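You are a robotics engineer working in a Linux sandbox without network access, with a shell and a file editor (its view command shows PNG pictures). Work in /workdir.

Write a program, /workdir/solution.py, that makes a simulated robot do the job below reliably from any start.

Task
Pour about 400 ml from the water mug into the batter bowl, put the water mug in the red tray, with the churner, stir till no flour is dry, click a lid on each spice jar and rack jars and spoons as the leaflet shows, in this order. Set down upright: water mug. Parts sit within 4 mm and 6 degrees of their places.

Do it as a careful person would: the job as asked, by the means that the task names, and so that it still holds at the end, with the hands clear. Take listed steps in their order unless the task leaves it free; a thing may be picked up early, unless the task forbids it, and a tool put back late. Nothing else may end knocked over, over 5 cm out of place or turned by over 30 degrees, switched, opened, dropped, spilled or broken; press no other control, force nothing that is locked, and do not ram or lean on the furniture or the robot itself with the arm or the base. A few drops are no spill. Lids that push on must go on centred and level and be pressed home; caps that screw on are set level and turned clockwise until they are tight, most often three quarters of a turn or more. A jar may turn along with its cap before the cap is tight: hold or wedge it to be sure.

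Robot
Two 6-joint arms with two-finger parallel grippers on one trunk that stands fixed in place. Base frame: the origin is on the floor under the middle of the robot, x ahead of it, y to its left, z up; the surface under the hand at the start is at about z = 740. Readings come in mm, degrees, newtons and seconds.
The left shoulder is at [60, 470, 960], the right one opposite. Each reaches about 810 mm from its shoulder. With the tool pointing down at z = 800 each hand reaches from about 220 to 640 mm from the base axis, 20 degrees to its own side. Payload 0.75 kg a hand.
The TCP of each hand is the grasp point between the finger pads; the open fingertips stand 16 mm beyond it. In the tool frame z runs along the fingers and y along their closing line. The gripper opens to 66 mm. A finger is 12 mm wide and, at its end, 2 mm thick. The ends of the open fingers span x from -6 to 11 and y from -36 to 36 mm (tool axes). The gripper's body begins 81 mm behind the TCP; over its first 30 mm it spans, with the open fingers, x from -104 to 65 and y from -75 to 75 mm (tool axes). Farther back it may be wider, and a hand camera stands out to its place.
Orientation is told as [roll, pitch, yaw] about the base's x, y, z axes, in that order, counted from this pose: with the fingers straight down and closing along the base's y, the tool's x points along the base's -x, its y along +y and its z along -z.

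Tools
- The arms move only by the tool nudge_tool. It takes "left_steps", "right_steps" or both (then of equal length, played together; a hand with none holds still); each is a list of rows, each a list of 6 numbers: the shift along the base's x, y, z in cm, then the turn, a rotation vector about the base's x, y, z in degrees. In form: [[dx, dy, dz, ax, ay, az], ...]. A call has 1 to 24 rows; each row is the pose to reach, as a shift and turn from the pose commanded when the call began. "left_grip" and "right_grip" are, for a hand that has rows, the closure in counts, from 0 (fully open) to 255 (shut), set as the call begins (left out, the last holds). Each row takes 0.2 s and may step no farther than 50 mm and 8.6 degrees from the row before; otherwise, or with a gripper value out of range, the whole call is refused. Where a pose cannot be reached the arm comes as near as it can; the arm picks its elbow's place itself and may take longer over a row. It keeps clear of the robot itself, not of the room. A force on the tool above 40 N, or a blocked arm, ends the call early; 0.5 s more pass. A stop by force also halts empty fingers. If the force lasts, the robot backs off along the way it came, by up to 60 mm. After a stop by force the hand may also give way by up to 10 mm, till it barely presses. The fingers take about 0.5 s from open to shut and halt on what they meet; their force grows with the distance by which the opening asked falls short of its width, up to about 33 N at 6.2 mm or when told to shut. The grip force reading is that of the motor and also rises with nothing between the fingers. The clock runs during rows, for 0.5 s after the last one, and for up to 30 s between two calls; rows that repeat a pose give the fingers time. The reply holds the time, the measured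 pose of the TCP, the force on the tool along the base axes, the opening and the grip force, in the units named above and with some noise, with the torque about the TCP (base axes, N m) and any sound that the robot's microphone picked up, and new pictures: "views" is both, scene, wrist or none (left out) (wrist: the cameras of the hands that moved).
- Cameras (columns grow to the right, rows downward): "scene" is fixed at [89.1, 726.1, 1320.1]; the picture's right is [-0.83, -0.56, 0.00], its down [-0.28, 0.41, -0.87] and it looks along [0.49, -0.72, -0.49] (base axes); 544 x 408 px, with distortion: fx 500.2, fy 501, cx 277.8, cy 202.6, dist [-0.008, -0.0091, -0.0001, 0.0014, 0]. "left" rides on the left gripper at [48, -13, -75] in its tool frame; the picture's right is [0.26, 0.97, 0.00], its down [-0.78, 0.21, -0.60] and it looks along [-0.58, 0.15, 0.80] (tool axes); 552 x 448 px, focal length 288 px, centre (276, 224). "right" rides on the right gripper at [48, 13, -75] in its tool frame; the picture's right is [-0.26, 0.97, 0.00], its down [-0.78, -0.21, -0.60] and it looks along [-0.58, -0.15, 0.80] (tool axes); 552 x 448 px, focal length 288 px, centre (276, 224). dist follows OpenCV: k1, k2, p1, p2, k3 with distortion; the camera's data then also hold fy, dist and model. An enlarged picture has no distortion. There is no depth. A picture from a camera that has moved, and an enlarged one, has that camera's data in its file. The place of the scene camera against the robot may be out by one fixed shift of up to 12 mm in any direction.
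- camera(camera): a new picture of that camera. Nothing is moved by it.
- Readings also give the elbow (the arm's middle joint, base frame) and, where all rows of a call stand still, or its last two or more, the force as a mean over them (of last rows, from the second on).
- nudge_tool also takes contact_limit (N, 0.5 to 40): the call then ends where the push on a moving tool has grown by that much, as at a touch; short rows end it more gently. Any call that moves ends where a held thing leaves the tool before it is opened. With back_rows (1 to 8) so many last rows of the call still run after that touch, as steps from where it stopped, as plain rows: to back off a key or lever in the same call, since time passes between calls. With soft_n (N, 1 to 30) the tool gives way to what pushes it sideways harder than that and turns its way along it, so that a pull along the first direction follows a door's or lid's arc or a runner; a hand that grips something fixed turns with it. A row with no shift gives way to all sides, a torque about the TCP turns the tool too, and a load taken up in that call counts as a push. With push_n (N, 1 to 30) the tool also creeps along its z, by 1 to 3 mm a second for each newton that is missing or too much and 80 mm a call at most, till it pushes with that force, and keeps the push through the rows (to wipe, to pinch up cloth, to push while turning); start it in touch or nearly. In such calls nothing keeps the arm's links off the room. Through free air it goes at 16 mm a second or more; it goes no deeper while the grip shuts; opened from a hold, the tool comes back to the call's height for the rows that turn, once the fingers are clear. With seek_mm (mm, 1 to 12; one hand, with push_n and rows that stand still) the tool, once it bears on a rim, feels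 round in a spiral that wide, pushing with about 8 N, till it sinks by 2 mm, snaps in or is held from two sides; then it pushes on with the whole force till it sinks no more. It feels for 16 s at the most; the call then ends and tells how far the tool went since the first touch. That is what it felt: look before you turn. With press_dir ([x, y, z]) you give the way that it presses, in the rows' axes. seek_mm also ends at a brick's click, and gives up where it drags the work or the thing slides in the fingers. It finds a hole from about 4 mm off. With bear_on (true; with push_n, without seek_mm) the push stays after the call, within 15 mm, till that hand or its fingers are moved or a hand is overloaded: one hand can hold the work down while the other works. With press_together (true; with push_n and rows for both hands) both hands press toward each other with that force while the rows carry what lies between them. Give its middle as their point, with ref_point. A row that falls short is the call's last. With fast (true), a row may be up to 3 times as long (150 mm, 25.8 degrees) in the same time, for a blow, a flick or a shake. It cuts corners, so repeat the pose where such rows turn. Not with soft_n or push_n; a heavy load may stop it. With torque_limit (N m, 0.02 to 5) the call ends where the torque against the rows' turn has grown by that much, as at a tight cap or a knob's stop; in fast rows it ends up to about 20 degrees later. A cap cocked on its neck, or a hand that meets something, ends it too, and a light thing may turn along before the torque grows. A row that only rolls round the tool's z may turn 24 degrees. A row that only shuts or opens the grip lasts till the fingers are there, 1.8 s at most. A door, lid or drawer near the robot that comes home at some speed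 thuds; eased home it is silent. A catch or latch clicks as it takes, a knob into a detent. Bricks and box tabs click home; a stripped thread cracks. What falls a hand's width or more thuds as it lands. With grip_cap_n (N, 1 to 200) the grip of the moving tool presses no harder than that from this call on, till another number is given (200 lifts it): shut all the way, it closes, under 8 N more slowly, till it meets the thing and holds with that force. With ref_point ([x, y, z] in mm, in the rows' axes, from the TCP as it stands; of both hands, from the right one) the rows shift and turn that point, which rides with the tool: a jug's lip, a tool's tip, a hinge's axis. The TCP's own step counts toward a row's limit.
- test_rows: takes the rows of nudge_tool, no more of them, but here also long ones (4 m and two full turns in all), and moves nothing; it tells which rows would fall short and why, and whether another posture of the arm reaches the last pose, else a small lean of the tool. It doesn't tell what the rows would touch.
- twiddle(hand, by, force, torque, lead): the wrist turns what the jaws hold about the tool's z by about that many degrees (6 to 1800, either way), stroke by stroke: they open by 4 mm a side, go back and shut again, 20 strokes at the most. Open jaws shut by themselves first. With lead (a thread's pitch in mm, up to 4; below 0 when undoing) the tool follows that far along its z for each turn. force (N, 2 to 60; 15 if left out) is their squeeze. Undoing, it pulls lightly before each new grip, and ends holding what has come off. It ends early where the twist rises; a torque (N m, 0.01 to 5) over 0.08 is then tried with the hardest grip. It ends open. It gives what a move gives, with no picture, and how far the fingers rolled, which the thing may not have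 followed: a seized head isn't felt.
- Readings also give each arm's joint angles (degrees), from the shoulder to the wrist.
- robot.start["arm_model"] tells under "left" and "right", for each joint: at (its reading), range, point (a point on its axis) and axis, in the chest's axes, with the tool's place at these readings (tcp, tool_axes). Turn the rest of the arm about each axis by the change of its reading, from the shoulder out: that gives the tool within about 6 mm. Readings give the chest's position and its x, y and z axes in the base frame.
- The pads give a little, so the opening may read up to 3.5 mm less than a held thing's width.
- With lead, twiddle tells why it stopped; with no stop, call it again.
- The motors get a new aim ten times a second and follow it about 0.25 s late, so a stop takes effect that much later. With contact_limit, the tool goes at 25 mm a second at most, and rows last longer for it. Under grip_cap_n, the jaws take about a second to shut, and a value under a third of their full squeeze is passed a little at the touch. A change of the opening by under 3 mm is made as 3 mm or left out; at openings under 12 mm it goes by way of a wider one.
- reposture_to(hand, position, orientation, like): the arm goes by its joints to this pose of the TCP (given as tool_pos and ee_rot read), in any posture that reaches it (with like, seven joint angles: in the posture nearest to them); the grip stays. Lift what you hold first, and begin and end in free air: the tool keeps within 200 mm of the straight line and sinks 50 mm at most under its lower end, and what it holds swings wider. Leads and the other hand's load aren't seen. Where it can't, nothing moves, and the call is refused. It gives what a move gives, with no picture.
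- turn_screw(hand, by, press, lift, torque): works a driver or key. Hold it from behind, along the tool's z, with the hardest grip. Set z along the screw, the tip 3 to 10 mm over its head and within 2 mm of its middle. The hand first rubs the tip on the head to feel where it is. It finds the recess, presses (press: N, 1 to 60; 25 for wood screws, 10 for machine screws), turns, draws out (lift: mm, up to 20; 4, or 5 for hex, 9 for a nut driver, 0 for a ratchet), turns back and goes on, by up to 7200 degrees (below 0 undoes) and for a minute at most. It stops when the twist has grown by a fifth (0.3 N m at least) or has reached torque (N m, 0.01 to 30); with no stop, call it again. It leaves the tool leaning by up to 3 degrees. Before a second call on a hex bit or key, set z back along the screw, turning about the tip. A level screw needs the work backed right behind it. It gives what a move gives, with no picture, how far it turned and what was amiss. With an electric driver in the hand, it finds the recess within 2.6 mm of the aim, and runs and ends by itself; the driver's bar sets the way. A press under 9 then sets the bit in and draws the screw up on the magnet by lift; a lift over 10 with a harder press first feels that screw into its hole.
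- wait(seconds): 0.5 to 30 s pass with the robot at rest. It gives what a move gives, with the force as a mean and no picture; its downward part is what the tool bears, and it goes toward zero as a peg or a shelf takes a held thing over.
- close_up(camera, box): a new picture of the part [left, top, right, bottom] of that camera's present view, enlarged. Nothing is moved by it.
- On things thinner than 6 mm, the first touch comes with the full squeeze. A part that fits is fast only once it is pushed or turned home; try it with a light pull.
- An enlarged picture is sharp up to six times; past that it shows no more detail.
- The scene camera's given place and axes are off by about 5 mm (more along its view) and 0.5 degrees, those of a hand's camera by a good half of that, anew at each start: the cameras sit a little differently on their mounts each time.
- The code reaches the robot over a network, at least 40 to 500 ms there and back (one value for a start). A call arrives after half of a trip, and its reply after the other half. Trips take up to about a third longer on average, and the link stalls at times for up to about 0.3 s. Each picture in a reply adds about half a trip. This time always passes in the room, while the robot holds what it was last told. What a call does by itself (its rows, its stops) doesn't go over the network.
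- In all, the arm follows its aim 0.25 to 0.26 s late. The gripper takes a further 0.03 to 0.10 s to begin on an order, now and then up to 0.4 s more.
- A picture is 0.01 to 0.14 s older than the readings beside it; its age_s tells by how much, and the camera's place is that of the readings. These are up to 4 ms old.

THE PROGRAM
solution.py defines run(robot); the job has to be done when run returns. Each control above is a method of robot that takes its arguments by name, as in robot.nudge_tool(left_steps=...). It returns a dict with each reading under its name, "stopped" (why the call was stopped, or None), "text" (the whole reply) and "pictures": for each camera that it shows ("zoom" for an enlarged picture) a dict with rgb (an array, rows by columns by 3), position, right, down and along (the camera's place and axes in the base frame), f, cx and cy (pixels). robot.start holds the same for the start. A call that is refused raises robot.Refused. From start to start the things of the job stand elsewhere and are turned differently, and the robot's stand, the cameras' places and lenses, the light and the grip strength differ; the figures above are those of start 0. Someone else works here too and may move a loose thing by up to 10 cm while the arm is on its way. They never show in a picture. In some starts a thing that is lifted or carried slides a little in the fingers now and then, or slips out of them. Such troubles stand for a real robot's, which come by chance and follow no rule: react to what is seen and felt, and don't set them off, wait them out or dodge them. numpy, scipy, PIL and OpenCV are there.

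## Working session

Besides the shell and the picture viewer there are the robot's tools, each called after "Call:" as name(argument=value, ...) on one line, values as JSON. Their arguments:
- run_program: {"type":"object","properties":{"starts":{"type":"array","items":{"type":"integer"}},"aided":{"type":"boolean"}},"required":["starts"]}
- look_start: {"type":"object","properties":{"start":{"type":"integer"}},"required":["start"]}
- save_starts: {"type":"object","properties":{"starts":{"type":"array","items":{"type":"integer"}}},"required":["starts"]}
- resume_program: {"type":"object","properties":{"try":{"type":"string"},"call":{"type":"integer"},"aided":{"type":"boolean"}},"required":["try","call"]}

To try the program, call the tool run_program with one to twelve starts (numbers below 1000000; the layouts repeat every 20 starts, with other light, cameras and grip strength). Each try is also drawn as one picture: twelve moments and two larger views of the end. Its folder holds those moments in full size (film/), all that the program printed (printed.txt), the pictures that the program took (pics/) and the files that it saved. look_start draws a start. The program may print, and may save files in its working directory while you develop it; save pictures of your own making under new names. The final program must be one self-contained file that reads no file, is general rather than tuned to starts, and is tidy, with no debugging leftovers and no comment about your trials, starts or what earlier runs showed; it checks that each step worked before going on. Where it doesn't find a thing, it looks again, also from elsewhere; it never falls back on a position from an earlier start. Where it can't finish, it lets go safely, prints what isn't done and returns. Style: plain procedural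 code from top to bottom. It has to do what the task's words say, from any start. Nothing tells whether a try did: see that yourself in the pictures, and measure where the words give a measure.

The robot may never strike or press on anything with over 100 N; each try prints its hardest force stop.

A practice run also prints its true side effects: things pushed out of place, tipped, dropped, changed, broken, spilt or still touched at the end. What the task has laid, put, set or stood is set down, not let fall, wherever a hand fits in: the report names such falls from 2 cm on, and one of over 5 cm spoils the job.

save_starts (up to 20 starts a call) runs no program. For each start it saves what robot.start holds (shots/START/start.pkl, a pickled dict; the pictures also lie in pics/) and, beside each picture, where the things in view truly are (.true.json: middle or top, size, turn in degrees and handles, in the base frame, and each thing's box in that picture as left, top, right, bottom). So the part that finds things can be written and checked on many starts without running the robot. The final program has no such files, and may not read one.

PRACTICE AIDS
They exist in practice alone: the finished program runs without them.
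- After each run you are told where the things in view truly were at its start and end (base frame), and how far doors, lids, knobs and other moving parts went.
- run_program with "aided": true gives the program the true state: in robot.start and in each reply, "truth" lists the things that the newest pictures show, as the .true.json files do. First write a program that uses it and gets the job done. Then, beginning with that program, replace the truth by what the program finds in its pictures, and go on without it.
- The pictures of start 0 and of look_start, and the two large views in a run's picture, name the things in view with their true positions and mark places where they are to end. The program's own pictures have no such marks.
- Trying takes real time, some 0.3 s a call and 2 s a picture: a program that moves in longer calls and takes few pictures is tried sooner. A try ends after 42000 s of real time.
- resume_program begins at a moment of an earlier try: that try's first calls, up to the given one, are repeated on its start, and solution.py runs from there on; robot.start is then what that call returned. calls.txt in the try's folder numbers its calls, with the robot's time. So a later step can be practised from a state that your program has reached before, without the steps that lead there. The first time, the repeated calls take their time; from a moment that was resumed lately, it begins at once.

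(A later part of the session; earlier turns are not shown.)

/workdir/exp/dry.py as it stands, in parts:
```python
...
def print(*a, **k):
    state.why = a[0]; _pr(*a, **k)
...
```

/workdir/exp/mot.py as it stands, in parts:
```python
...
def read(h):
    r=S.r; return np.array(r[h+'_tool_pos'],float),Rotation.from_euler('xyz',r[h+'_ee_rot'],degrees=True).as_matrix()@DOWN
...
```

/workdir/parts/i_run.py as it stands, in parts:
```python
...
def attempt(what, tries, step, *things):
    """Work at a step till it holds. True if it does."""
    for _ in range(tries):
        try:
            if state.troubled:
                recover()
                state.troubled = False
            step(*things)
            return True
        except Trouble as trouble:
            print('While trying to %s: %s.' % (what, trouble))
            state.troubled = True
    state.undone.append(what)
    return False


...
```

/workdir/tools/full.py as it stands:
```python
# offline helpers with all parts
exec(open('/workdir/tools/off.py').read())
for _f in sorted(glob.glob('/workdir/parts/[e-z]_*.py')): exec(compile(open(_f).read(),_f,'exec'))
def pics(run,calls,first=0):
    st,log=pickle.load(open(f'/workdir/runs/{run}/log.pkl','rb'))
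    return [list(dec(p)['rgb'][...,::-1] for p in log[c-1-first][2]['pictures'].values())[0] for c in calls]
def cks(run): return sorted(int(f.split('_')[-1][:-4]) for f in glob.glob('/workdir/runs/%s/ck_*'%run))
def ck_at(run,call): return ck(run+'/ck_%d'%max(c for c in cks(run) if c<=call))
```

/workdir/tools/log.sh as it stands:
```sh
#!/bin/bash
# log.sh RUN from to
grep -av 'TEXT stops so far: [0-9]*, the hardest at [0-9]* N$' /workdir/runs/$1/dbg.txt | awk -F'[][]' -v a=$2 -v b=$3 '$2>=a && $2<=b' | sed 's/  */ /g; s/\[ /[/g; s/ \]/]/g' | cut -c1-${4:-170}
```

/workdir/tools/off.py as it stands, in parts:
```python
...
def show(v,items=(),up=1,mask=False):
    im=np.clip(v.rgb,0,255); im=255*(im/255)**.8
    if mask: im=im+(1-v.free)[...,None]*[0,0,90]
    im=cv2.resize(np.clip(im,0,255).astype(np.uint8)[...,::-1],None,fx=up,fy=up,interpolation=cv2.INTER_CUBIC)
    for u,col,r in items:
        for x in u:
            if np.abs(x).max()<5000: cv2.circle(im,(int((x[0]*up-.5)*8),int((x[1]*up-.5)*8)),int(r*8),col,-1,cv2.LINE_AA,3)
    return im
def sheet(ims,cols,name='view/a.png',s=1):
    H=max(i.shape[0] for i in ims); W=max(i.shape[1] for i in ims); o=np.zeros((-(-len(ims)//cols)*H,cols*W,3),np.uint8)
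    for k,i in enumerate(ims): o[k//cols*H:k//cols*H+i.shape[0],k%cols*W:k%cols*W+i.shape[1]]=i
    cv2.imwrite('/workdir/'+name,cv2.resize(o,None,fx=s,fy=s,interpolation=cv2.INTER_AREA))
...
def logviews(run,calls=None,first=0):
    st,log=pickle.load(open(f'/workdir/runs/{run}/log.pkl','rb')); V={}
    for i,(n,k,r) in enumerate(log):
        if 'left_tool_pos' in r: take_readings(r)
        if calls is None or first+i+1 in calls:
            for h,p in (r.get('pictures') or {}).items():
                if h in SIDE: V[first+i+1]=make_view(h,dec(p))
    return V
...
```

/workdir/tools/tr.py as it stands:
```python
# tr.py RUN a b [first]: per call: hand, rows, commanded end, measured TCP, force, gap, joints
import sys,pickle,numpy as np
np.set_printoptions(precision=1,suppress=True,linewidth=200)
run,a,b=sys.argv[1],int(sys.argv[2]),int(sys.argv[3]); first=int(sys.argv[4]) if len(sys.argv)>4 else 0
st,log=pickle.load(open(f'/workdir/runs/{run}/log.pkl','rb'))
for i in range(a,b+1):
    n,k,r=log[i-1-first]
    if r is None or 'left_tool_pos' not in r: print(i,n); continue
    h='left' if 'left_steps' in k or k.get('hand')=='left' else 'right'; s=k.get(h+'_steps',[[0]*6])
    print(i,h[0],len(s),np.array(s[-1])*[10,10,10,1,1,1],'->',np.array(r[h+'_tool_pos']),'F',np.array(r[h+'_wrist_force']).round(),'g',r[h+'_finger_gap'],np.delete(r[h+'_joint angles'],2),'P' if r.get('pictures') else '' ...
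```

```bash
cd /workdir; python tools/tr.py 021_start33 850 858 | cut -c1-200; for a in "35 640 732" "36 600 702" "37 612 759" "39 680 760"; do set -- $a; echo == $1; tools/log.sh 021_start$1 $2 $3 150 | grep -v 'rack match\|seen rack\|coriander' | sed 's/TRUE//; s/While trying to//'; done
```

```text
850 r 1 [ 0.  0.  0.  0. -0. -0.] -> [ 694.7 -437.6  802.1] F [-9. -1.  2.] g 38.1 [  4.1  53.   58.2  -5.4  45.2 -87.8] P 
851 r 5 [ 10.2  -3.3 -33.6   0.4   1.   -0.7] -> [ 704.3 -438.4  766.7] F [-13.  -1.   1.] g 38.1 [  4.   59.3  52.7  -5.3  45.  -87.1]  
852 r 2 [ 0.1 -0.1  0.1 -0.2  0.2  0.4] -> [ 704.3 -439.4  766.1] F [-12.  -1.   2.] g 38.1 [  3.8  59.5  52.3  -5.2  45.5 -87.6]  
853 r 2 [ 0.6  4.4  1.1  0.  -0.2  0.4] -> [ 705.  -439.3  767.4] F [-6. -0.  2.] g 38.1 [  3.8  59.6  51.8  -5.1  45.9 -88. ]  
854 r 2 [-2.8  0.2 -5.9 -0.1  0.2 -0.2] -> [ 704.8 -436.7  764.3] F [ 4. -1.  1.] g 38.1 [  4.1  59.6  52.5  -5.3  44.7 -87.6]  
855 r 2 [ 2.5 -4.6  5.9  0.4 -0.  -0.8] -> [ 704.7 -438.7  767. ] F [-12.   0.   2.] g 38.1 [  3.9  59.6  51.7  -5.   46.  -87.3]  
856 r 4 [ 0.  0.  0.  0. -0.  0.] -> [ 705.1 -438.6  767. ] F [-2.  0.  1.] g 4.5 [  3.8  59.7  51.7  -4.8  45.9 -87.6]  
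857 r 4 [-0.  0.  0. -0.  0.  0.] -> [ 705.3 -439.2  767.6] F [-10.  -2.   2.] g 38.4 [  3.8  59.8  51.3  -4.9  46.4 -87.3]  
858 r 6 [-33.9   2.   91.2  -0.4  -1.2   0.6] -> [ 671.6 -442.   845.5] F [12.  1. -3.] g 38.4 [  3.9  44.5  65.6  -5.2  47.1 -87.8]  
== 35
[642] lower 15.0 5.0 [-0.5 -0.2 20.8 -0.1 0.1] -> [1.5 -0.6 7.8 -0.5 -0.] [0. 0.6 1.]
[645] lower 2.0 -2 [1.5 -0.6 7.8 -0.5 -0.] -> [2.2 -0.5 2.9 -0.7 -0.] [0. -0.3 2.9]
[649] ===== rack spoon 1 sim 1072.4 cpu 56.5
[649] GRIP spoon 1 r tilt20 sw90 c1.0 r518
[653] sight spoon 1 match 0.97 shown 0.91 [0.6 0.1 -1.2] [0. -0. -1.4] d 194.0
[653] seen spoon 1 [563.8 -346.3] -77.1  [569.0, -342.0, 758.0] yaw -77.0 tilt 1 z [739.0, 776.0]
[656] sight spoon 1 match 0.94 shown 0.82 [0. -0.2 0.2] [0. -0. 0.5] d 151.2
[659] gap 18.1 off [0.8 -0. 1.] [7.7 0.5 0.3]
[665] sight spoon 1 match 0.83 shown 0.27 [0.7 1.4 6.2] [0.5 1.7 -1.3] d 121.1
[665] PUT spoon 1 r tilt20 sw-27 c3.2 r601
[672] lower 9 -1 [0.1 0. 12.9 0.1 -0.2] -> [0.4 0. -1.1 -0.1 0.1] [-3.5 -1.1 3.8]
[676] sight spoon 1 match 1.00 shown 0.93 [0.1 1.4 0.6] [-0. 0. 2.3] d 192.8
[676] seen spoon 1 [577.2 -165.] -175.1  [583.0, -161.0, 772.0] yaw -176.0 tilt 1 z [753.0, 790.0]
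[676] ===== rack spoon 2 sim 1116.4 cpu 57.4
[676] GRIP spoon 2 r tilt30 sw23 c1.9 r682
[680] sight spoon 2 match 0.98 shown 1.00 [-0.4 0.3 0.2] [-0. 0. -1.1] d 221.8
[680] seen spoon 2 [742.2 -428.6] -153.7  [748.0, -425.0, 758.0] yaw -154.0 tilt 1 z [739.0, 776.0]
[684] sight spoon 2 match 0.95 shown 0.84 [-0.3 0.6 -1.] [0. -0. 0.1] d 151.5
[687] gap 13.7 off [1. 0.1 0.] [-11.4 0. 2.3]
[693] sight spoon 2 None None None d 119.2
[693] PUT spoon 2 r tilt30 sw-23 c2.3 r577
[700] lower 9 -1 [0.7 -0.5 14.8 0.1 0.2] -> [1.1 0.6 -2.5 -0.2 0.1] [-5.8 -3.2 2.7]
[704] sight spoon 2 match 1.00 shown 1.00 [-4.7 -0.3 0.3] [0. 0. -1.5] d 192.1
[704] seen spoon 2 [583.4 -217.2] -178.8  [589.0, -214.0, 772.0] yaw -179.0 tilt 1 z [753.0, 790.0]
[704] !!!  rack spoon 2: spoon 2 is off the middle of its slot.
[705] GRIP spoon 2 r tilt0 sw-24 c0.0 r581
[708] sight spoon 2 match 1.00 shown 0.91 [0.1 -0.2 0.7] [0. 0. -0.1] d 221.1
[708] seen spoon 2 [583.4 -217.] -178.9  [589.0, -214.0, 772.0] yaw -179.0 tilt 1 z [753.0, 790.0]
[711] sight spoon 2 match 1.00 shown 0.84 [0. 0.3 0.1] [0. -0. 0.2] d 150.1
[713] gap 17.4 off [-1. -0.1 -0.6] [-9.1 -5.2 2.3]
[717] sight spoon 2 match 0.82 shown 0.25 [-1.2 0.5 3.8] [0.2 2.4 -1.5] d 121.1
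[717] PUT spoon 2 r tilt0 sw-23 c1.5 r577
[723] lower 9 -1 [0.5 -0. 13.4 -0.4 -0.2] -> [-0.2 0.3 -0. 0.2 -0.1] [-1. -0.6 1.5]
[728] sight spoon 2 match 1.00 shown 1.00 [-1. 0.4 0.8] [-0. 0. 0.1] d 223.9
[728] seen spoon 2 [581.1 -217.9] -177.5  [587.0, -215.0, 772.0] yaw -178.0 tilt 1 z [753.0, 790.0]
[728] ===== take the hands away sim 1196.6 cpu 58.7
[732] !!! All done.
[732] END sim 1205.4 cpu 58.7
== 36
[601] ===== rack spoon 2 sim 1094.7 cpu 52.9
[601] GRIP spoon 2 r tilt20 sw136 c1.6 r495
[605] sight spoon 2 match 0.92 shown 0.84 [1.3 0.4 -1.2] [0. -0. -0.1] d 217.0
[605] seen spoon 2 [545.9 -574.1] -55.0  [546.0, -571.0, 758.0] yaw -55.0 tilt 1 z [739.0, 776.0]
[608] sight spoon 2 match 0.91 shown 0.80 [-0.5 -0.2 -1.1] [-0. -0. 0.8] d 146.2
[613] gap 18.2 off [0.2 0.1 0.3] [2.9 -1.4 -0.5]
[619] sight spoon 2 None None None d 115.4
[619] PUT spoon 2 r tilt20 sw-17 c3.2 r578
[626] lower 9 -1 [0.2 0.5 13.5 0.1 -0.2] -> [-3.2 -0.1 2.7 0.6 0.4] [-1. 0. 2.]
[632] lower 9 -1 [-0.5 -0.6 15.8 0.2 0.2] -> [0.4 0.1 -0.2 0.2 -0.1] [-1.1 -0.5 4.4]
[636] sight spoon 2 match 1.00 shown 0.93 [-0.5 -1. 0.2] [-0. 0. 0.5] d 250.7
[636] seen spoon 2 [629. -366.2] 173.4  [629.0, -362.0, 772.0] yaw 173.0 tilt 1 z [753.0, 790.0]
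[636] ===== rack spoon 1 sim 1157.6 cpu 53.8
[636] GRIP spoon 1 r tilt12 sw87 c0.6 r597
[640] sight spoon 1 match 1.00 shown 0.82 [0.4 0.3 -0.] [0. -0. -0.3] d 191.0
[640] seen spoon 1 [652.2 -548.6] -100.0  [653.0, -544.0, 758.0] yaw -101.0 tilt 1 z [739.0, 776.0]
[642] sight spoon 1 match 0.94 shown 0.80 [-0. -0.1 -0.4] [0. -0. 0.1] d 145.1
[647] !!!  rack spoon 1: the spoon 1 is not where it was.
[656] FIND 3 []
[656] GRIP spoon 1 r tilt0 sw95 c2.9 r582
[661] sight spoon 1 match 1.00 shown 0.82 [0.6 0.1 -0.] [-0. -0. -0.2] d 192.1
[661] seen spoon 1 [639.6 -533.7] -91.0  [640.0, -530.0, 758.0] yaw -91.0 tilt 1 z [740.0, 776.0]
[664] sight spoon 1 match 1.00 shown 0.80 [-0. -0. -0.1] [-0. -0. 0.2] d 147.8
[667] gap 18.2 off [0.2 -0.1 -0.] [-2.3 -0.4 0.9]
[676] sight spoon 1 match 0.67 shown 0.27 [1.2 -0. 0.] [0.1 -1.3 -1.3] d 115.4
[676] PUT spoon 1 r tilt0 sw-12 c0.8 r563
[683] lower 9 -1 [-0.8 0. 15.4 0.3 0.1] -> [2.7 0.3 -2.1 -0.5 0.] [-8.3 0.1 4.7]
[688] lower 9 -1 [0.6 0.2 12.3 -0.6 -0.1] -> [2.5 0.8 -2.2 -0.4 -0.1] [2.3 0.2 5.2]
[694] lower 9 -1 [0.5 0.1 15.4 0. -0.1] -> [2.5 0.2 -2.4 -0.2 0.2] [-1.7 0.3 5.2]
[698] sight spoon 1 match 1.00 shown 0.84 [-3.6 -0.1 0.4] [-0. 0. -0.3] d 218.0
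[698] seen spoon 1 [622.8 -420.2] 172.4  [623.0, -417.0, 772.0] yaw 172.0 tilt 1 z [753.0, 790.0]
[698] ===== take the hands away sim 1274.5 cpu 56.6
[702] !!! All done.
[702] END sim 1283.3 cpu 56.6
== 37
[615] ===== rack spoon 2 sim 1031.8 cpu 60.2
[615] GRIP spoon 2 r tilt15 sw38 c0.1 r418
[619] sight spoon 2 match 1.00 shown 1.00 [0.3 0.3 0.7] [0. -0. -0.1] d 199.5
[619] seen spoon 2 [339.5 -158.4] 86.0  [334.0, -155.0, 758.0] yaw 86.0 tilt 1 z [739.0, 776.0]
[622] sight spoon 2 match 1.00 shown 0.73 [0.3 -0.1 -0.2] [0. -0. -0.3] d 145.6
[624] gap 18.6 off [-0.5 0.1 -0.5] [0.8 3.2 4.3]
[630] sight spoon 2 match 0.85 shown 0.45 [0.9 -0.6 -0.1] [0. -1.3 0.1] d 113.6
[630] PUT spoon 2 r tilt15 sw156 c4.9 r596
[638] lower 9 -1 [0.4 -0.9 15.4 0. 0.1] -> [-0.5 0.2 -0.2 0.1 0.2] [-0.3 0.9 2.]
[642] sight spoon 2 match 1.00 shown 1.00 [0.1 0.2 0.5] [0. -0. -0.2] d 200.8
[642] seen spoon 2 [616.1 -253.8] 177.5  [612.0, -249.0, 772.0] yaw 178.0 tilt 1 z [753.0, 790.0]
[642] ===== rack spoon 1 sim 1074.5 cpu 61.1
[642] GRIP spoon 1 r tilt37 sw-6 c4.0 r661
[648] sight spoon 1 match 1.00 shown 1.00 [1.2 0.1 0.1] [-0. -0. 0.3] d 189.6
[648] seen spoon 1 [722.3 -446.] -4.2  [720.0, -440.0, 758.0] yaw -4.0 tilt 1 z [739.0, 776.0]
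[651] sight spoon 1 match 1.00 shown 0.73 [-0.7 -0.3 -0.2] [-0. -0. 0.] d 125.3
[657] !!!  rack spoon 1: the spoon 1 is not where it was.
[666] FIND 3 []
[666] GRIP spoon 1 r tilt32 sw8 c1.8 r649
[669] sight spoon 1 match 1.00 shown 1.00 [-0. -0.3 0.1] [-0. -0. 0.2] d 188.9
[669] seen spoon 1 [709. -455.8] 10.2  [706.0, -450.0, 758.0] yaw 10.0 tilt 1 z [740.0, 776.0]
[672] sight spoon 1 match 0.97 shown 0.73 [-1.2 0.1 -0.1] [-0. -0. -0.1] d 126.9
[677] !!!  rack spoon 1: the spoon 1 is not where it was.
[685] FIND 3 []
[685] GRIP spoon 1 r tilt32 sw43 c0.6 r639
[689] sight spoon 1 match 1.00 shown 1.00 [-0.4 0.2 0.1] [0. -0. 0.3] d 187.9
[689] seen spoon 1 [698.8 -472.4] 43.6  [696.0, -467.0, 758.0] yaw 45.0 tilt 1 z [740.0, 776.0]
[693] sight spoon 1 match 0.87 shown 0.70 [-0.6 -0.1 -0.3] [0. -0. -0.7] d 124.0
[697] !!!  rack spoon 1: the spoon 1 is not where it was.
[706] FIND 3 []
[706] GRIP spoon 1 r tilt15 sw-159 c3.0 r618
[710] sight spoon 1 match 1.00 shown 0.84 [0.6 0.3 -1.7] [-0. -0. 0.9] d 193.1
[710] seen spoon 1 [678.9 -477.8] 20.3  [675.0, -473.0, 758.0] yaw 20.0 tilt 1 z [740.0, 776.0]
[713] sight spoon 1 match 1.00 shown 0.82 [-0.3 0. -1.8] [-0. -0. -0.1] d 149.4
[715] gap 17.9 off [-1.6 0. 0.5] [-4.2 -0.1 2.1]
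[716] PUT spoon 1 r tilt15 sw0 c0.0 r412
[725] lower 9 -1 [0.8 -0.3 15.3 0. 0.3] -> [-1.8 -0.3 0.2 0.1 -0.1] [-5.1 0.9 3.2]
[727] GRIP spoon 1 r tilt0 sw0 c0.0 r414
[730] sight spoon 1 match 1.00 shown 0.86 [0.4 0.1 -0.4] [-0. -0. 0.4] d 199.0
[730] seen spoon 1 [456.2 -590.2] 163.4  [454.0, -587.0, 758.0] yaw 163.0 tilt 1 z [740.0, 776.0]
[732] sight spoon 1 match 1.00 shown 0.82 [0. 0.3 -0.7] [0. -0. 0.3] d 149.3
[735] gap 18.2 off [1.2 -0. -0.4] [-3.2 1. 2.6]
[740] sight spoon 1 match 0.75 shown 0.27 [0.8 0.7 0.6] [0.1 -2.6 -1.1] d 119.6
[740] PUT spoon 1 r tilt0 sw-18 c1.5 r577
[751] lower 9 -1 [0.3 0.6 14. -0.2 -0.1] -> [-0.7 -0.5 0.1 0.2 0.] [-0.1 -0.5 3.7]
[755] sight spoon 1 match 1.00 shown 0.93 [-1. 0.7 0.4] [0. 0. -0.4] d 253.9
[755] seen spoon 1 [615.9 -307.6] 177.4  [612.0, -303.0, 772.0] yaw 177.0 tilt 1 z [754.0, 790.0]
[755] ===== take the hands away sim 1290.4 cpu 69.9
[759] !!! Not done: close the cumin jar; rack the cumin jar.
[759] END sim 1298.4 cpu 69.9
== 39
[680] lower 2.0 -2 [-0.3 1. 4.6 0.3 -0.2] -> [0.4 1. 0.4 0.1 -0.2] [-5.7 -1.5 6.7]
[684] ===== rack spoon 2 sim 1278.7 cpu 56.5
[684] GRIP spoon 2 r tilt20 sw103 c1.3 r460
[688] sight spoon 2 match 1.00 shown 0.93 [1.5 0.6 -1.] [0. -0. -0.6] d 194.4
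[688] seen spoon 2 [517.3 -531.7] -84.3  [511.0, -536.0, 758.0] yaw -85.0 tilt 1 z [739.0, 776.0]
[691] sight spoon 2 match 1.00 shown 0.82 [-0.8 0.5 -1.3] [0. -0. 0.5] d 154.1
[694] gap 17.4 off [-0.1 -0.1 -0.4] [-3.8 0.3 1.9]
[699] sight spoon 2 match 1.00 shown 0.25 [0.7 0.3 1.] [0.2 -1. -0.3] d 122.9
[699] PUT spoon 2 r tilt20 sw-4 c3.2 r648
[708] lower 9 -1 [0.8 0.2 13.4 -0.2 0.1] -> [-0.3 -0.1 0.1 0. -0.1] [-2.3 -0.8 5.2]
[712] sight spoon 2 match 1.00 shown 0.98 [-1.6 -0.1 -0.2] [-0. 0. -0.3] d 196.8
[712] seen spoon 2 [677.8 -266.3] -166.7  [674.0, -272.0, 772.0] yaw -168.0 tilt 1 z [753.0, 790.0]
[712] ===== rack spoon 1 sim 1330.7 cpu 57.3
[712] GRIP spoon 1 r tilt20 sw96 c2.4 r566
[716] sight spoon 1 match 1.00 shown 0.93 [1.5 0.8 -0.9] [0. -0. -1.] d 199.1
[716] seen spoon 1 [627.8 -468.3] -84.3  [621.0, -473.0, 758.0] yaw -85.0 tilt 1 z [739.0, 776.0]
[719] sight spoon 1 match 1.00 shown 0.80 [-0.9 -0.3 -0.5] [0. -0. 0.6] d 153.5
[721] gap 17.4 off [-0.3 0.1 -0.9] [-4.2 -0.1 2.4]
[726] !!!  rack spoon 1: the spoon 1 is not in the fingers.
[727] TEXT heard: thud
[735] FIND 3 [('spoon 1', 'lost')]
```

```bash
cd /workdir; python tools/tr.py 021_start36 643 646 | cut -c1-170;  python tools/tr.py 021_start37 653 656 | cut -c1-170; python tools/tr.py 021_start37 675 676 | cut -c1-170; python tools/tr.py 021_start37 695 696 | cut -c1-170; python tools/tr.py 021_start39 720 735 | cut -c1-170; cat > /tmp/b.py <<'E'
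exec(open('/workdir/tools/full.py').read())
ims=[]
for run,calls in (('021_start30',[707,734]),('021_start33',[741,950]),('021_start39',[725,731,733,735,734,732])):
    ck_at(run,calls[0])
    V=logviews(run,calls)
    for c,v in V.items(): ims.append(show(v)); print(run,c)
sheet(ims,4,s=.9)
E
python /tmp/b.py
```

```text
643 r 5 [  6.5  -5.3 -33.9   0.1   0.1  -0.6] -> [ 649.1 -563.2  767.3] F [-8.  1.  2.] g 37.9 [ -9.1  55.5  57.7   0.5  55.3 -89. ]  
644 r 2 [-0.6  5.7 -0.4  0.4  0.4  0.3] -> [ 649.  -561.4  767.2] F [-10.   2.   0.] g 37.9 [ -9.   55.7  57.1   0.8  56.1 -89. ]  
645 r 4 [ 0.  0.  0.  0. -0. -0.] -> [ 649.2 -560.8  767.2] F [-10.   0.   2.] g 2.0 [ -9.   55.7  57.1   1.   56.2 -89. ]  
646 r 4 [ 0.  0.  0.  0.  0. -0.] -> [ 649.2 -560.3  767.1] F [ 3. -1.  1.] g 38.0 [ -9.   55.7  57.1   1.2  56.2 -89.1]  
653 r 2 [ 2.1 -2.8  1.4  0.3 -0.5 -0.7] -> [ 740.3 -447.3  770.1] F [-3.  1.  2.] g 37.6 [ -4.2  64.8  45.9  32.9  41.9 -11.9]  
654 r 2 [ 3.3 -1.1 18.7 -0.4 -1.4  0.1] -> [ 739.7 -447.9  769.5] F [14. -2. -5.] g 37.6 [ -4.2  64.6  46.4  32.6  41.6 -11.7]  
655 r 4 [ 0. -0.  0. -0. -0. -0.] -> [ 740.  -448.4  770.5] F [13. -1. -0.] g 3.8 [ -4.2  64.5  46.4  32.6  41.5 -11.9]  
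656 r 4 [ 0.  0.  0.  0.  0. -0.] -> [ 740.  -448.5  771.4] F [ 3.  0. -3.] g 38.0 [ -4.3  64.5  46.4  33.   41.7 -12. ]  
675 r 4 [ 0.  0.  0.  0.  0. -0.] -> [ 725.7 -451.3  769.9] F [-2.  1.  2.] g 3.0 [ -4.   63.1  47.3  27.   45.3 -24.9]  
676 r 4 [ 0.  0.  0.  0.  0. -0.] -> [ 725.2 -452.8  769.2] F [-6. -0.  2.] g 38.0 [ -4.   63.2  47.3  26.3  45.4 -24.2]  
695 r 4 [ 0.  0. -0. -0. -0. -0.] -> [ 709.2 -457.1  770.2] F [-8. -0.  1.] g 3.0 [ -3.5  57.4  59.   25.7  37.5 -65.9]  
696 r 4 [0. 0. 0. 0. 0. 0.] -> [ 709.2 -457.   770.2] F [-1.  0.  0.] g 38.0 [ -3.5  57.4  59.   25.8  37.5 -65.9]  
720 r 5 [ -1.6  10.9 -32.6   0.1   0.1  -0.1] -> [ 624.3 -491.9  768.1] F [ 4. -0.  2.] g 38.4 [  -9.    62.8   44.5   19.7   79.4 -111.7]  
721 r 4 [-0.  0.  0.  0.  0.  0.] -> [ 624.1 -491.6  767.6] F [-4. -0.  2.] g 17.4 [  -9.    62.8   44.5   19.8   79.4 -111.7]  
722 r 5 [ 4.6 -2.  53.8 -0.7 -1.8 -0.1] -> [ 623.  -492.   800.3] F [ 4. -1. -5.] g 17.4 [  -9.    59.6   44.3   19.4   82.7 -110.9]  
723 r 5 [-3.8  0.1 70.4 -0.1 -0.   0.3] -> [ 623.5 -491.7  869.9] F [ 0. -0. -5.] g 17.4 [  -9.    56.    38.2   19.4   92.1 -107.4]  
724 r 23 [-23.3 209.5  96.3  -9.4   9.2 -82.7] -> [ 603.1 -284.8  967.9] F [ 5.  2. -1.] g 0.0 [19.1 47.7 32.9 -0.7 94.8  3.3]  
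725 r 3 [  1.7   0.  -18.6  -0.1   1.7  -0.1] -> [ 603.3 -283.6  967.4] F [-10.  -5.  -2.] g 0.0 [19.1 47.7 33.  -0.5 94.7  3.3]  
726 r 1 [ 0.  0.  0.  0.  0. -0.] -> [ 603.4 -283.6  967.4] F [-10.  -5.  -2.] g 0.0 [19.1 47.7 33.  -0.5 94.7  3.3] P 
727 r 4 [ 0.  0.  0.  0.  0. -0.] -> [ 602.8 -283.8  967.5] F [-8. -3. -2.] g 66.0 [19.1 47.7 32.9 -0.5 94.9  3.3]  
728 r 19 [-36.4 -70.6  65.   -8.   -6.8  70.4] -> [ 571.  -352.3 1021.6] F [13.  3.  4.] g 66.0 [ 12.5  28.9  56.2   1.2  86.8 -73.9]  
729 r 3 [-0.5 -1.4 -0.7 -0.4  0.  -0. ] -> [ 569.8 -354.  1021.7] F [13.  3.  3.] g 66.0 [ 12.5  28.6  56.7   0.9  86.7 -74. ]  
730 r 1 [ 0.  0. -0.  0.  0. -0.] -> [ 569.7 -354.  1021.8] F [13.  2.  4.] g 66.0 [ 12.5  28.6  56.7   0.9  86.7 -74. ] P 
731 r 18 [-50.4  42.5  -8.6  10.9   3.9 -64.1] -> [ 520.7 -312.7 1015.2] F [8. 2. 0.] g 66.0 [18.8 20.2 71.3  0.  80.6 -2.7]  
732 r 3 [-0.6 -0.2  0.1  0.  -0.1 -0. ] -> [ 519.8 -312.9 1015.5] F [9. 3. 3.] g 66.0 [18.8 20.  71.6  0.  80.5 -2.6]  
733 r 1 [ 0.  0.  0. -0. -0.  0.] -> [ 519.7 -312.9 1015.5] F [10.  3.  2.] g 66.0 [18.8 19.9 71.6  0.  80.5 -2.6] P 
734 r 18 [ 17.7  64.1  -6.9   9.3   4.7 -64.2] -> [ 533.4 -250.6 1015.6] F [-8. -3. -2.] g 66.0 [25.2 29.1 57.  -0.8 86.8 68.5]  
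735 r 1 [-0.  0.  0. -0.  0.  0.] -> [ 533.5 -250.5 1015.7] F [-7. -4. -2.] g 66.0 [25.2 29.1 57.  -0.8 86.8 68.5] P 
021_start30 707
021_start30 734
021_start33 741
021_start33 950
021_start39 733
021_start39 735
```

View /workdir/view/a.png

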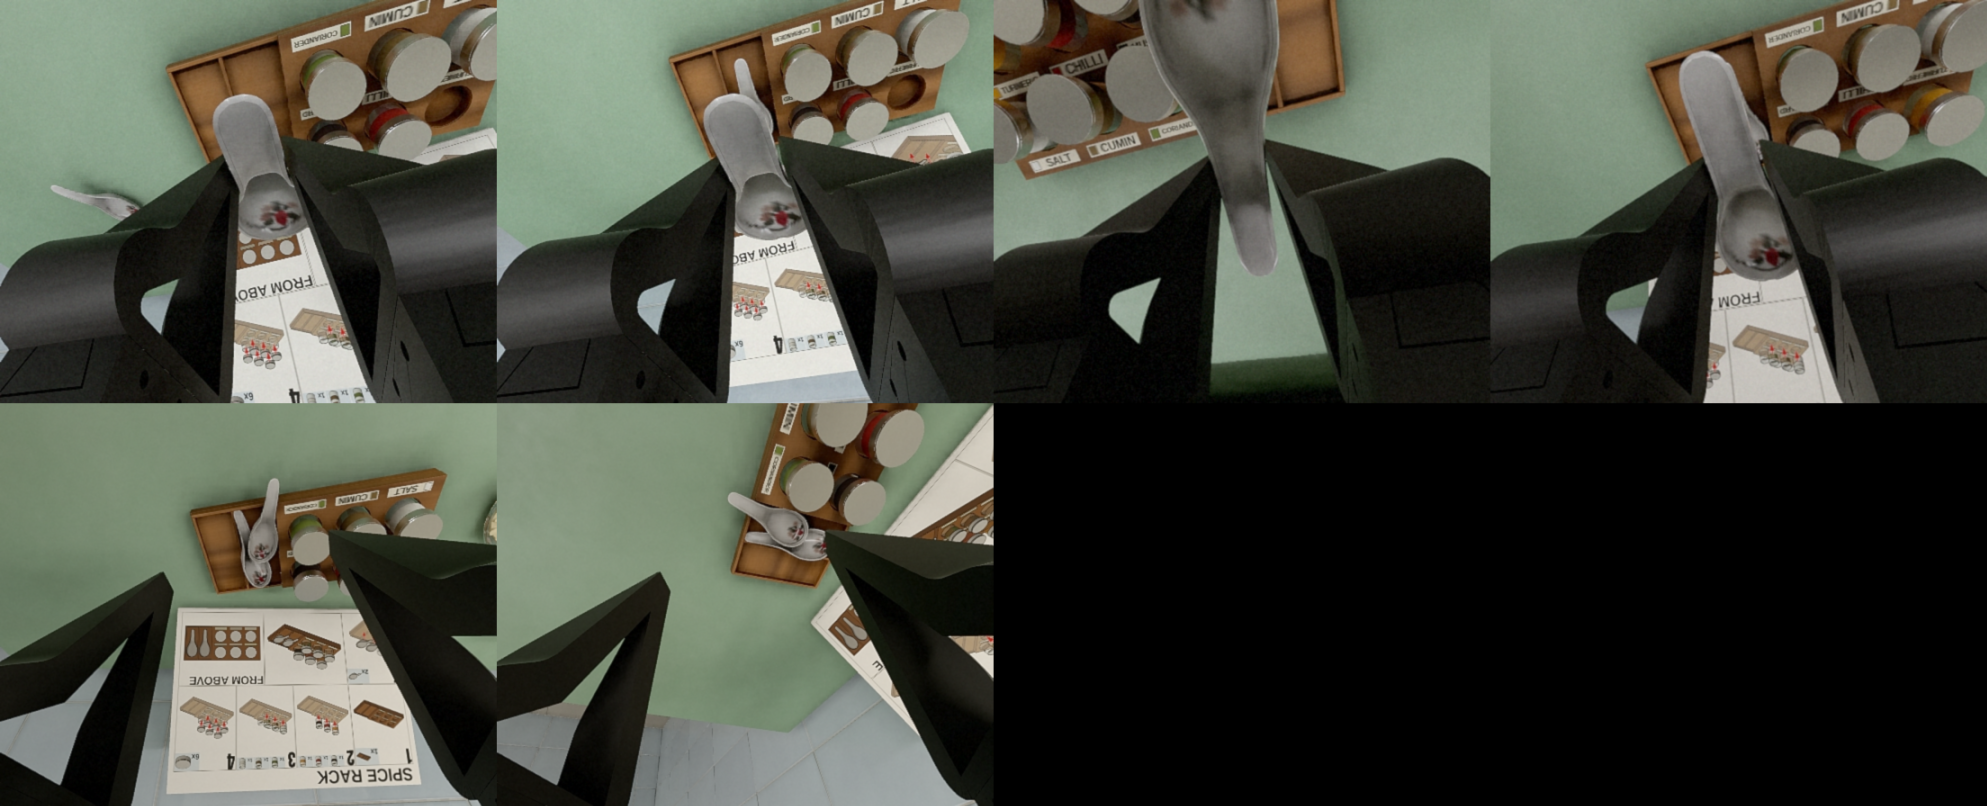

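```bash
cd /workdir; ls runs/021_start39 | grep -v ck_; sed -n 722,730p runs/021_start39/calls.txt | cut -c1-260; tools/log.sh 021_start35 355 440 200 | grep -v 'sight'; tools/log.sh 021_start37 125 185 150;  tools/log.sh 021_start33 176 200 150; tools/log.sh 021_start37 372 395 150
```

```text
calls.txt
dbg.txt
film
film.png
log.pkl
pics
printed.txt
solution.py
722 1351.5 s nudge_tool
723 1353.4 s nudge_tool
724 1358.9 s nudge_tool
725 1360.4 s nudge_tool
726 1361.5 s nudge_tool
727 1364.2 s nudge_tool
728 1368.9 s nudge_tool
729 1370.4 s nudge_tool
730 1371.5 s nudge_tool
[357] gap 46.6 off [0.5 -0. 1.3] [-4. -0.5 1.9]
[362] seen mustard [507.6 -451.2] 8.7 TRUE [514.0, -448.0, 769.0] yaw 148.0 tilt 0 z [740.0, 798.0]
[363] PUT lid 2 r tilt0 sw0 c0.0 r449
[370] lower 11.5 1.5 [-0.6 0.3 15.1 0. -0.] -> [-0.5 -0.9 2.3 -0.1 0.1] [1.2 0.2 1.8]
[372] lower -1.5 -2 [-0.5 -0.9 2.3 -0.1 0.1] -> [0.6 -0.2 0.7 -0.1 -0.1] [-6.3 0.2 4.7]
[373] bear 7 66.8 [-4.3 -1.3 11.5] 46.6
[374] TEXT heard: snap
[374] bear 13 64.6 [-1.1 -1. 12.9] 46.6
[375] bear 0 65.4 [-4.8 -0.7 4.5] 46.6
[377] ===== draw the rack near sim 658.3 cpu 49.8
[377] GRIP rack r tilt25 sw-38 c2.1 r672
[381] seen rack [602.4 -73.4] -92.2 TRUE [608.0, -70.0, 754.0] yaw -92.0 tilt 0 z [740.0, 768.0]
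[392] gap 24.1 off [5.3 -0.4 4.2] [2.6 2.7 19.6]
[393] TEXT stopped in row 10 (right hand): the held thing left the tool; the commanded pose is now the measured one
[395] !!! While trying to draw the rack near: the right arm was stopped: stopped in row 10 (right hand): the held thing left the tool; the commanded pose is now the measured one.
[396] ===== rack the turmeric jar sim 692.7 cpu 50.2
[396] GRIP turmeric r tilt0 sw0 c0.0 r240
[400] seen turmeric [270.8 -355.6] -8.1 TRUE [276.0, -353.0, 769.0] yaw 84.0 tilt 0 z [740.0, 798.0]
[404] gap 47.0 off [-0.6 0. -1.1] [0.3 0.4 3.4]
[406] PUT turmeric r tilt0 sw0 c0.0 r356
[415] lower 9 -1 [0.2 -0. 14.3 0.1 0.] -> [0.8 -0.6 0.2 -0.1 0.1] [-0.4 -0.6 8.3]
[417] GRIP turmeric l tilt42 sw0 c0.1 r695
[423] seen turmeric [281. -189.1] 51.5 TRUE [286.0, -187.0, 769.0] yaw 107.0 tilt 0 z [740.0, 798.0]
[428] gap 46.6 off [-0.1 0.1 -0.4] [-2.5 10.8 2.6]
[433] !!! While trying to rack the turmeric jar: the rack has moved.
[434] PUT turmeric l tilt42 sw0 c0.1 r695
[136] lower 9 -1 [-0.1 0.4 14.6 0.2 0.2] -> [2.2 0.4 2.2 -0.7 -0.3] [-6.9 0.7 7.5]
[142] lower 9 -1 [0.4 -0.8 14.1 -0.2 -0.1] -> [0.3 1.1 1.1 -0. 0.3] [-0.8 0. 9.7]
[147] sight churner None None None d 396.6
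[150] sight churner None None None d 350.0
[150] !!! While trying to stir the batter: the churner is not where it was.
[159] FIND 3 []
[159] GRIP churner l tilt0 sw0 c0.0 r373
[162] sight churner match 0.83 shown 0.61 [-2. -1.2 -0.1] [-0. 0. -0.9] d 181.8
[162] seen churner [430.9 412.8] 170.5 TRUE [419.0, 416.0, 756.0] yaw 81.0 tilt 90 z [740.0, 771.0]
[165] sight churner match 1.00 shown 0.47 [0.3 0.2 0.9] [-0. 0. 0.4] d 130.5
[167] gap 12.2 off [-0.4 0.4 0.2] [1.2 0.4 4.2]
[173] rim 4.1 [2. -1. 0.]
[173] seen bowl [594.5 94.5] 0.0 TRUE [582.0, 102.0, 780.0] yaw -92.0 tilt 0 z [740.0, 821.0]
[179] PUT churner l tilt0 sw0 c0.0 r375
[176] dry 0.5403
[176] ===== close the salt jar sim 357.0 cpu 43.4
[176] GRIP lid 6 r tilt0 sw0 c0.0 r541
[183] sight lid 6 match 0.90 shown 1.00 [-0.2 -0.2 0.1] [0. -0. 0.] d 188.5
[183] seen lid 6 [289.3 19.9] 1.5 TRUE [292.0, 16.0, 747.0] yaw 28.0 tilt 0 z [740.0, 755.0]
[185] sight lid 6 match 0.00 shown 1.00 [0. 0. 0.] [0. 0. 0.] d 138.7
[185] !!! While trying to close the salt jar: the lid 6 is not where it was.
[197] FIND 3 []
[197] GRIP lid 6 l tilt20 sw0 c0.0 r433
[200] sight lid 6 match 0.83 shown 1.00 [0.9 -0.1 -0.2] [-0. 0. 0.] d 186.8
[200] seen lid 6 [311. 116.5] 7.4 TRUE [314.0, 112.0, 747.0] yaw 30.0 tilt 0 z [740.0, 755.0]
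[372] bear 0 76.6 [-4.6 0.2 6.5] 0.0
[373] ===== close the turmeric jar sim 680.6 cpu 54.0
[373] GRIP lid 5 r tilt0 sw0 c0.0 r248
[378] sight lid 5 match 0.97 shown 1.00 [-0.2 0.5 -0.3] [-0. -0. 0.] d 184.1
[378] seen lid 5 [308. -451.1] 14.7 TRUE [527.0, -471.0, 747.0] yaw -35.0 tilt 0 z [740.0, 755.0]
[380] sight lid 5 match 0.00 shown 1.00 [0. 0. 0.] [0. 0. 0.] d 136.5
[380] !!! While trying to close the turmeric jar: the lid 5 is not where it was.
[388] FIND 3 []
[388] GRIP lid 2 r tilt0 sw0 c0.0 r470
[392] sight lid 2 match 0.97 shown 1.00 [0.7 -0.3 -1.] [-0. 0. 0.2] d 185.7
[392] seen lid 2 [531. -475.8] -18.0 TRUE [527.0, -471.0, 747.0] yaw -35.0 tilt 0 z [740.0, 755.0]
[394] sight lid 2 match 0.90 shown 1.00 [0. 0.1 -0.9] [-0. 0. 0.] d 136.2
[394] sight lid 2 match 0.97 shown 1.00 [-0. 0.1 -0.9] [-0. 0. -0.1] d 136.2
```

```bash
cd /workdir; tools/log.sh 021_start37 40 136 150;  tools/log.sh 021_start37 300 373 150 | grep -v sight; python tools/tr.py 021_start35 383 393 | cut -c1-170
```

```text
[55] SURVEY [] [array([0.3, -0.6, 0.4, 0.3, -2.5, 0.6]), array([0.3, 0.2, 0. , -1.9, -0.7, -0.1])]
[55] ===== pour the water sim 126.4 cpu 38.2
[58] sight mug match 0.75 shown 1.00 [-0.4 1.7 -0.5] [-0. -0. -2.8] d 285.8
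[59] level 105.0 0.133 454.7
[61] sight mug match 0.74 shown 1.00 [-0.3 0.5 -0.3] [0. -0. -1.] d 286.3
[62] level 104.5 0.234 452.4
[64] sight tray match 0.78 shown 0.82 [5.1 2.6 1.5] [0. -0. -0.] d 238.9
[64] seen tray [692.5 294.5] 13.4 
[64] GRIP mug l tilt31 sw5 c0.0 r412
[67] sight mug match 0.79 shown 0.91 [0.4 -0.1 0.6] [0. -0. -2.8] d 301.6
[67] seen mug [464.1 384.4] 26.0 TRUE [442.0, 376.0, 805.0] yaw -138.0 tilt 0 z [740.0, 869.0]
[70] sight mug match 0.75 shown 0.70 [-0.5 1.6 0.5] [-0. -0. 0.3] d 200.1
[72] gap 4.6 off [0.6 1.8 -0.3] [1. 0.6 7.9]
[76] rim 5.7 [3. 1. 0.]
[83] tip 453.5 33.7 81.0 nearer 0 [21.7 42.4 44.7 4.9 64.6 -8.8] [-1.4 -0.1 -0.9 0.1 -0.1]
[84] TRUE [610.0, 179.0, 929.0] yaw -159.0 tilt 2 z [863.0, 996.0]
[84] PUT mug l tilt31 sw0 c0.0 r656
[93] lower 9 -1 [0.1 0.4 15.2 0. 0.1] -> [0.2 -1.8 2.1 -0.3 0.2] [-3. 0.5 0.4]
[99] sight mug match 0.80 shown 0.96 [6.1 1.1 1.2] [-0. -0. -2.2] d 307.4
[99] seen mug [698.8 295.3] 17.2 TRUE [671.0, 291.0, 810.0] yaw -144.0 tilt 0 z [745.0, 874.0]
[101] sight tray match 0.67 shown 0.54 [-9. 0.3 -0.] [-0. -0. 0.5] d 251.3
[101] seen tray [683.1 292.5] 14.0 
[101] !!! tray the mug is off the middle of the tray
[101] ===== put the mug in the tray sim 239.3 cpu 41.1
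[102] ===== stir the batter sim 241.2 cpu 41.1
[102] GRIP churner l tilt12 sw-49 c7.2 r510
[106] sight churner match 0.78 shown 0.61 [-0.4 -2.9 -0.3] [0. 0. -0.8] d 191.3
[106] seen churner [449.8 136.1] 89.3 TRUE [440.0, 143.0, 756.0] yaw -1.0 tilt 90 z [740.0, 771.0]
[110] sight churner match 0.94 shown 0.45 [1.2 -0.4 0.5] [0. 0. 0.1] d 155.5
[113] gap 12.9 off [0.6 0.3 -0.1] [-1.7 -0.1 1.7]
[118] rim 5.7 [2. -3. 0.]
[118] seen bowl [592.5 95.5] 0.0 TRUE [582.0, 102.0, 780.0] yaw -92.0 tilt 0 z [740.0, 821.0]
[124] PUT churner l tilt12 sw0 c0.0 r374
[136] lower 9 -1 [-0.1 0.4 14.6 0.2 0.2] -> [2.2 0.4 2.2 -0.7 -0.3] [-6.9 0.7 7.5]
[303] lower 11.5 1.5 [-0.3 -0.1 14.5 0. 0.1] -> [-0.2 -0.1 1.6 -0.1 0.] [0.6 -0.6 1.7]
[305] lower -1.5 -2 [-0.2 -0.1 1.6 -0.1 0.] -> [0.1 -0.1 -0.3 -0.1 0.] [-7.2 -5.9 3.6]
[306] bear 7 65.6 [-6.9 -6.1 10.5] 46.7
[307] bear 13 65.2 [-0.6 -0.9 16.5] 46.7
[308] bear 18 62.2 [-1.7 -0.9 17.1] 46.4
[309] bear 0 62.3 [0.6 0.5 1.1] 46.4
[313] seen salt [414.5 -118.6] -3.0 TRUE [408.0, -115.0, 769.0] yaw 92.0 tilt 0 z [740.0, 798.0]
[323] bear 12 77.5 [-0.4 -0.2 13.9] 0.0
[324] TEXT heard: snap
[324] bear 20 76.7 [0.5 0.4 23.] 0.0
[325] bear 0 77.0 [-0.7 -2. 3.5] 0.0
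[326] ===== close the cumin jar sim 607.2 cpu 48.4
[326] !!! While trying to close the cumin jar: no lid can be brought to the jar.
[328] !!! While trying to close the cumin jar: no lid can be brought to the jar.
[329] !!! While trying to close the cumin jar: no lid can be brought to the jar.
[329] !!! While trying to close the cumin jar: no lid can be brought to the jar.
[329] !!! While trying to close the cumin jar: no lid can be brought to the jar.
[329] ===== close the mustard jar sim 614.4 cpu 53.0
[329] GRIP lid 3 r tilt0 sw0 c0.0 r319
[333] seen lid 3 [357.1 -352.6] -2.1 TRUE [527.0, -471.0, 747.0] yaw -35.0 tilt 0 z [740.0, 755.0]
[337] gap 46.0 off [0.4 0. -0.8] [0.5 -1.1 7.5]
[342] seen mustard [429.7 -456.7] -4.3 TRUE [426.0, -453.0, 769.0] yaw 153.0 tilt 0 z [740.0, 798.0]
[343] PUT lid 3 r tilt0 sw0 c0.0 r371
[353] lower 11.5 1.5 [-0.1 -0. 15.6 0. -0.1] -> [1.1 -0.2 0.6 -0.1 0.1] [0.6 -1.3 2.3]
[355] lower -1.5 -2 [1.1 -0.2 0.6 -0.1 0.1] -> [1.9 -0. -0.3 -0.4 0.1] [-2. -0.3 8.8]
[356] bear 7 64.4 [0.7 0.3 16.6] 46.0
[357] bear 13 64.1 [-1.9 -1. 18.8] 46.0
[358] bear 18 63.1 [1.4 -0.3 20.1] 46.0
[359] bear 0 63.1 [-2. -0.1 6.9] 46.0
[363] seen mustard [431.3 -456.8] -7.7 TRUE [427.0, -453.0, 769.0] yaw 152.0 tilt 0 z [740.0, 798.0]
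[370] bear 12 77.2 [-0.1 0.4 20.5] 0.0
[371] TEXT heard: snap
[371] bear 20 76.3 [-2.2 0. 23.9] 0.0
[372] bear 0 76.6 [-4.6 0.2 6.5] 0.0
[373] ===== close the turmeric jar sim 680.6 cpu 54.0
[373] GRIP lid 5 r tilt0 sw0 c0.0 r248
383 r 4 [ 19.6   7.9 -57.5  -0.9   1.   -0.6] -> [564.2 -56.6 800.9] F [-8. -7.  2.] g 35.5 [40.4 56.6 51.5 -4.6 47.2 48.8]  
384 r 1 [ 0. -0.  0. -0.  0.  0.] -> [564.3 -56.5 800.9] F [-7. -7.  2.] g 35.5 [40.4 56.6 51.5 -4.6 47.2 48.8] P 
385 r 5 [ 11.3  10.  -30.4   0.1   0.    0.5] -> [576.4 -45.4 777.4] F [-8. -7.  6.] g 35.5 [40.4 63.7 42.2 -4.4 49.1 48.1]  
386 r 2 [-1.5 -1.3 -6.6 -0.1  0.3 -0. ] -> [578.1 -44.1 777.4] F [-1. -0.  9.] g 35.5 [40.3 63.7 42.3 -4.1 48.2 47.7]  
387 r 2 [-3.9 -0.4 -5.3 -0.8  0.6  0.1] -> [578.1 -44.1 777.2] F [-7. -6.  9.] g 35.1 [40.4 63.9 41.9 -4.5 48.6 47.7]  
388 r 2 [ 0.4 -2.5 -4.2  0.3  0.4 -0.7] -> [578.4 -44.1 777.2] F [ 4.  3. 16.] g 35.5 [40.4 63.7 42.5 -4.3 48.  48.1]  
389 r 2 [-2.2 -2.  -4.6 -0.6  0.7 -0. ] -> [578.4 -44.4 777.1] F [ 3.  3. 14.] g 34.8 [40.4 63.7 42.3 -4.3 48.2 48. ]  
390 r 2 [-1.3 -1.2 -3.9 -0.3  0.4 -0. ] -> [578.3 -44.5 777.1] F [ 3.  4. 15.] g 34.4 [40.4 63.7 42.2 -4.3 48.4 47.9]  
391 r 2 [-1.7 -1.5 -4.6 -0.3  0.4 -0.1] -> [578.3 -44.6 777. ] F [-2. -3. 17.] g 34.0 [40.3 63.7 42.3 -4.3 48.2 48. ]  
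392 r 4 [ 0. -0. -0.  0. -0.  0.] -> [579.  -47.7 775.6] F [ 3.  3. 20.] g 24.1 [40.1 63.7 42.5 -4.4 48.4 48.7]  
393 r 10 [-23.9 -27.5  30.5   2.   -2.3   7.8] -> [547.8 -85.9 772.9] F [-3. -3.  0.] g 0.0 [38.1 52.  66.8  0.9 36.  36.5]  STOP
```

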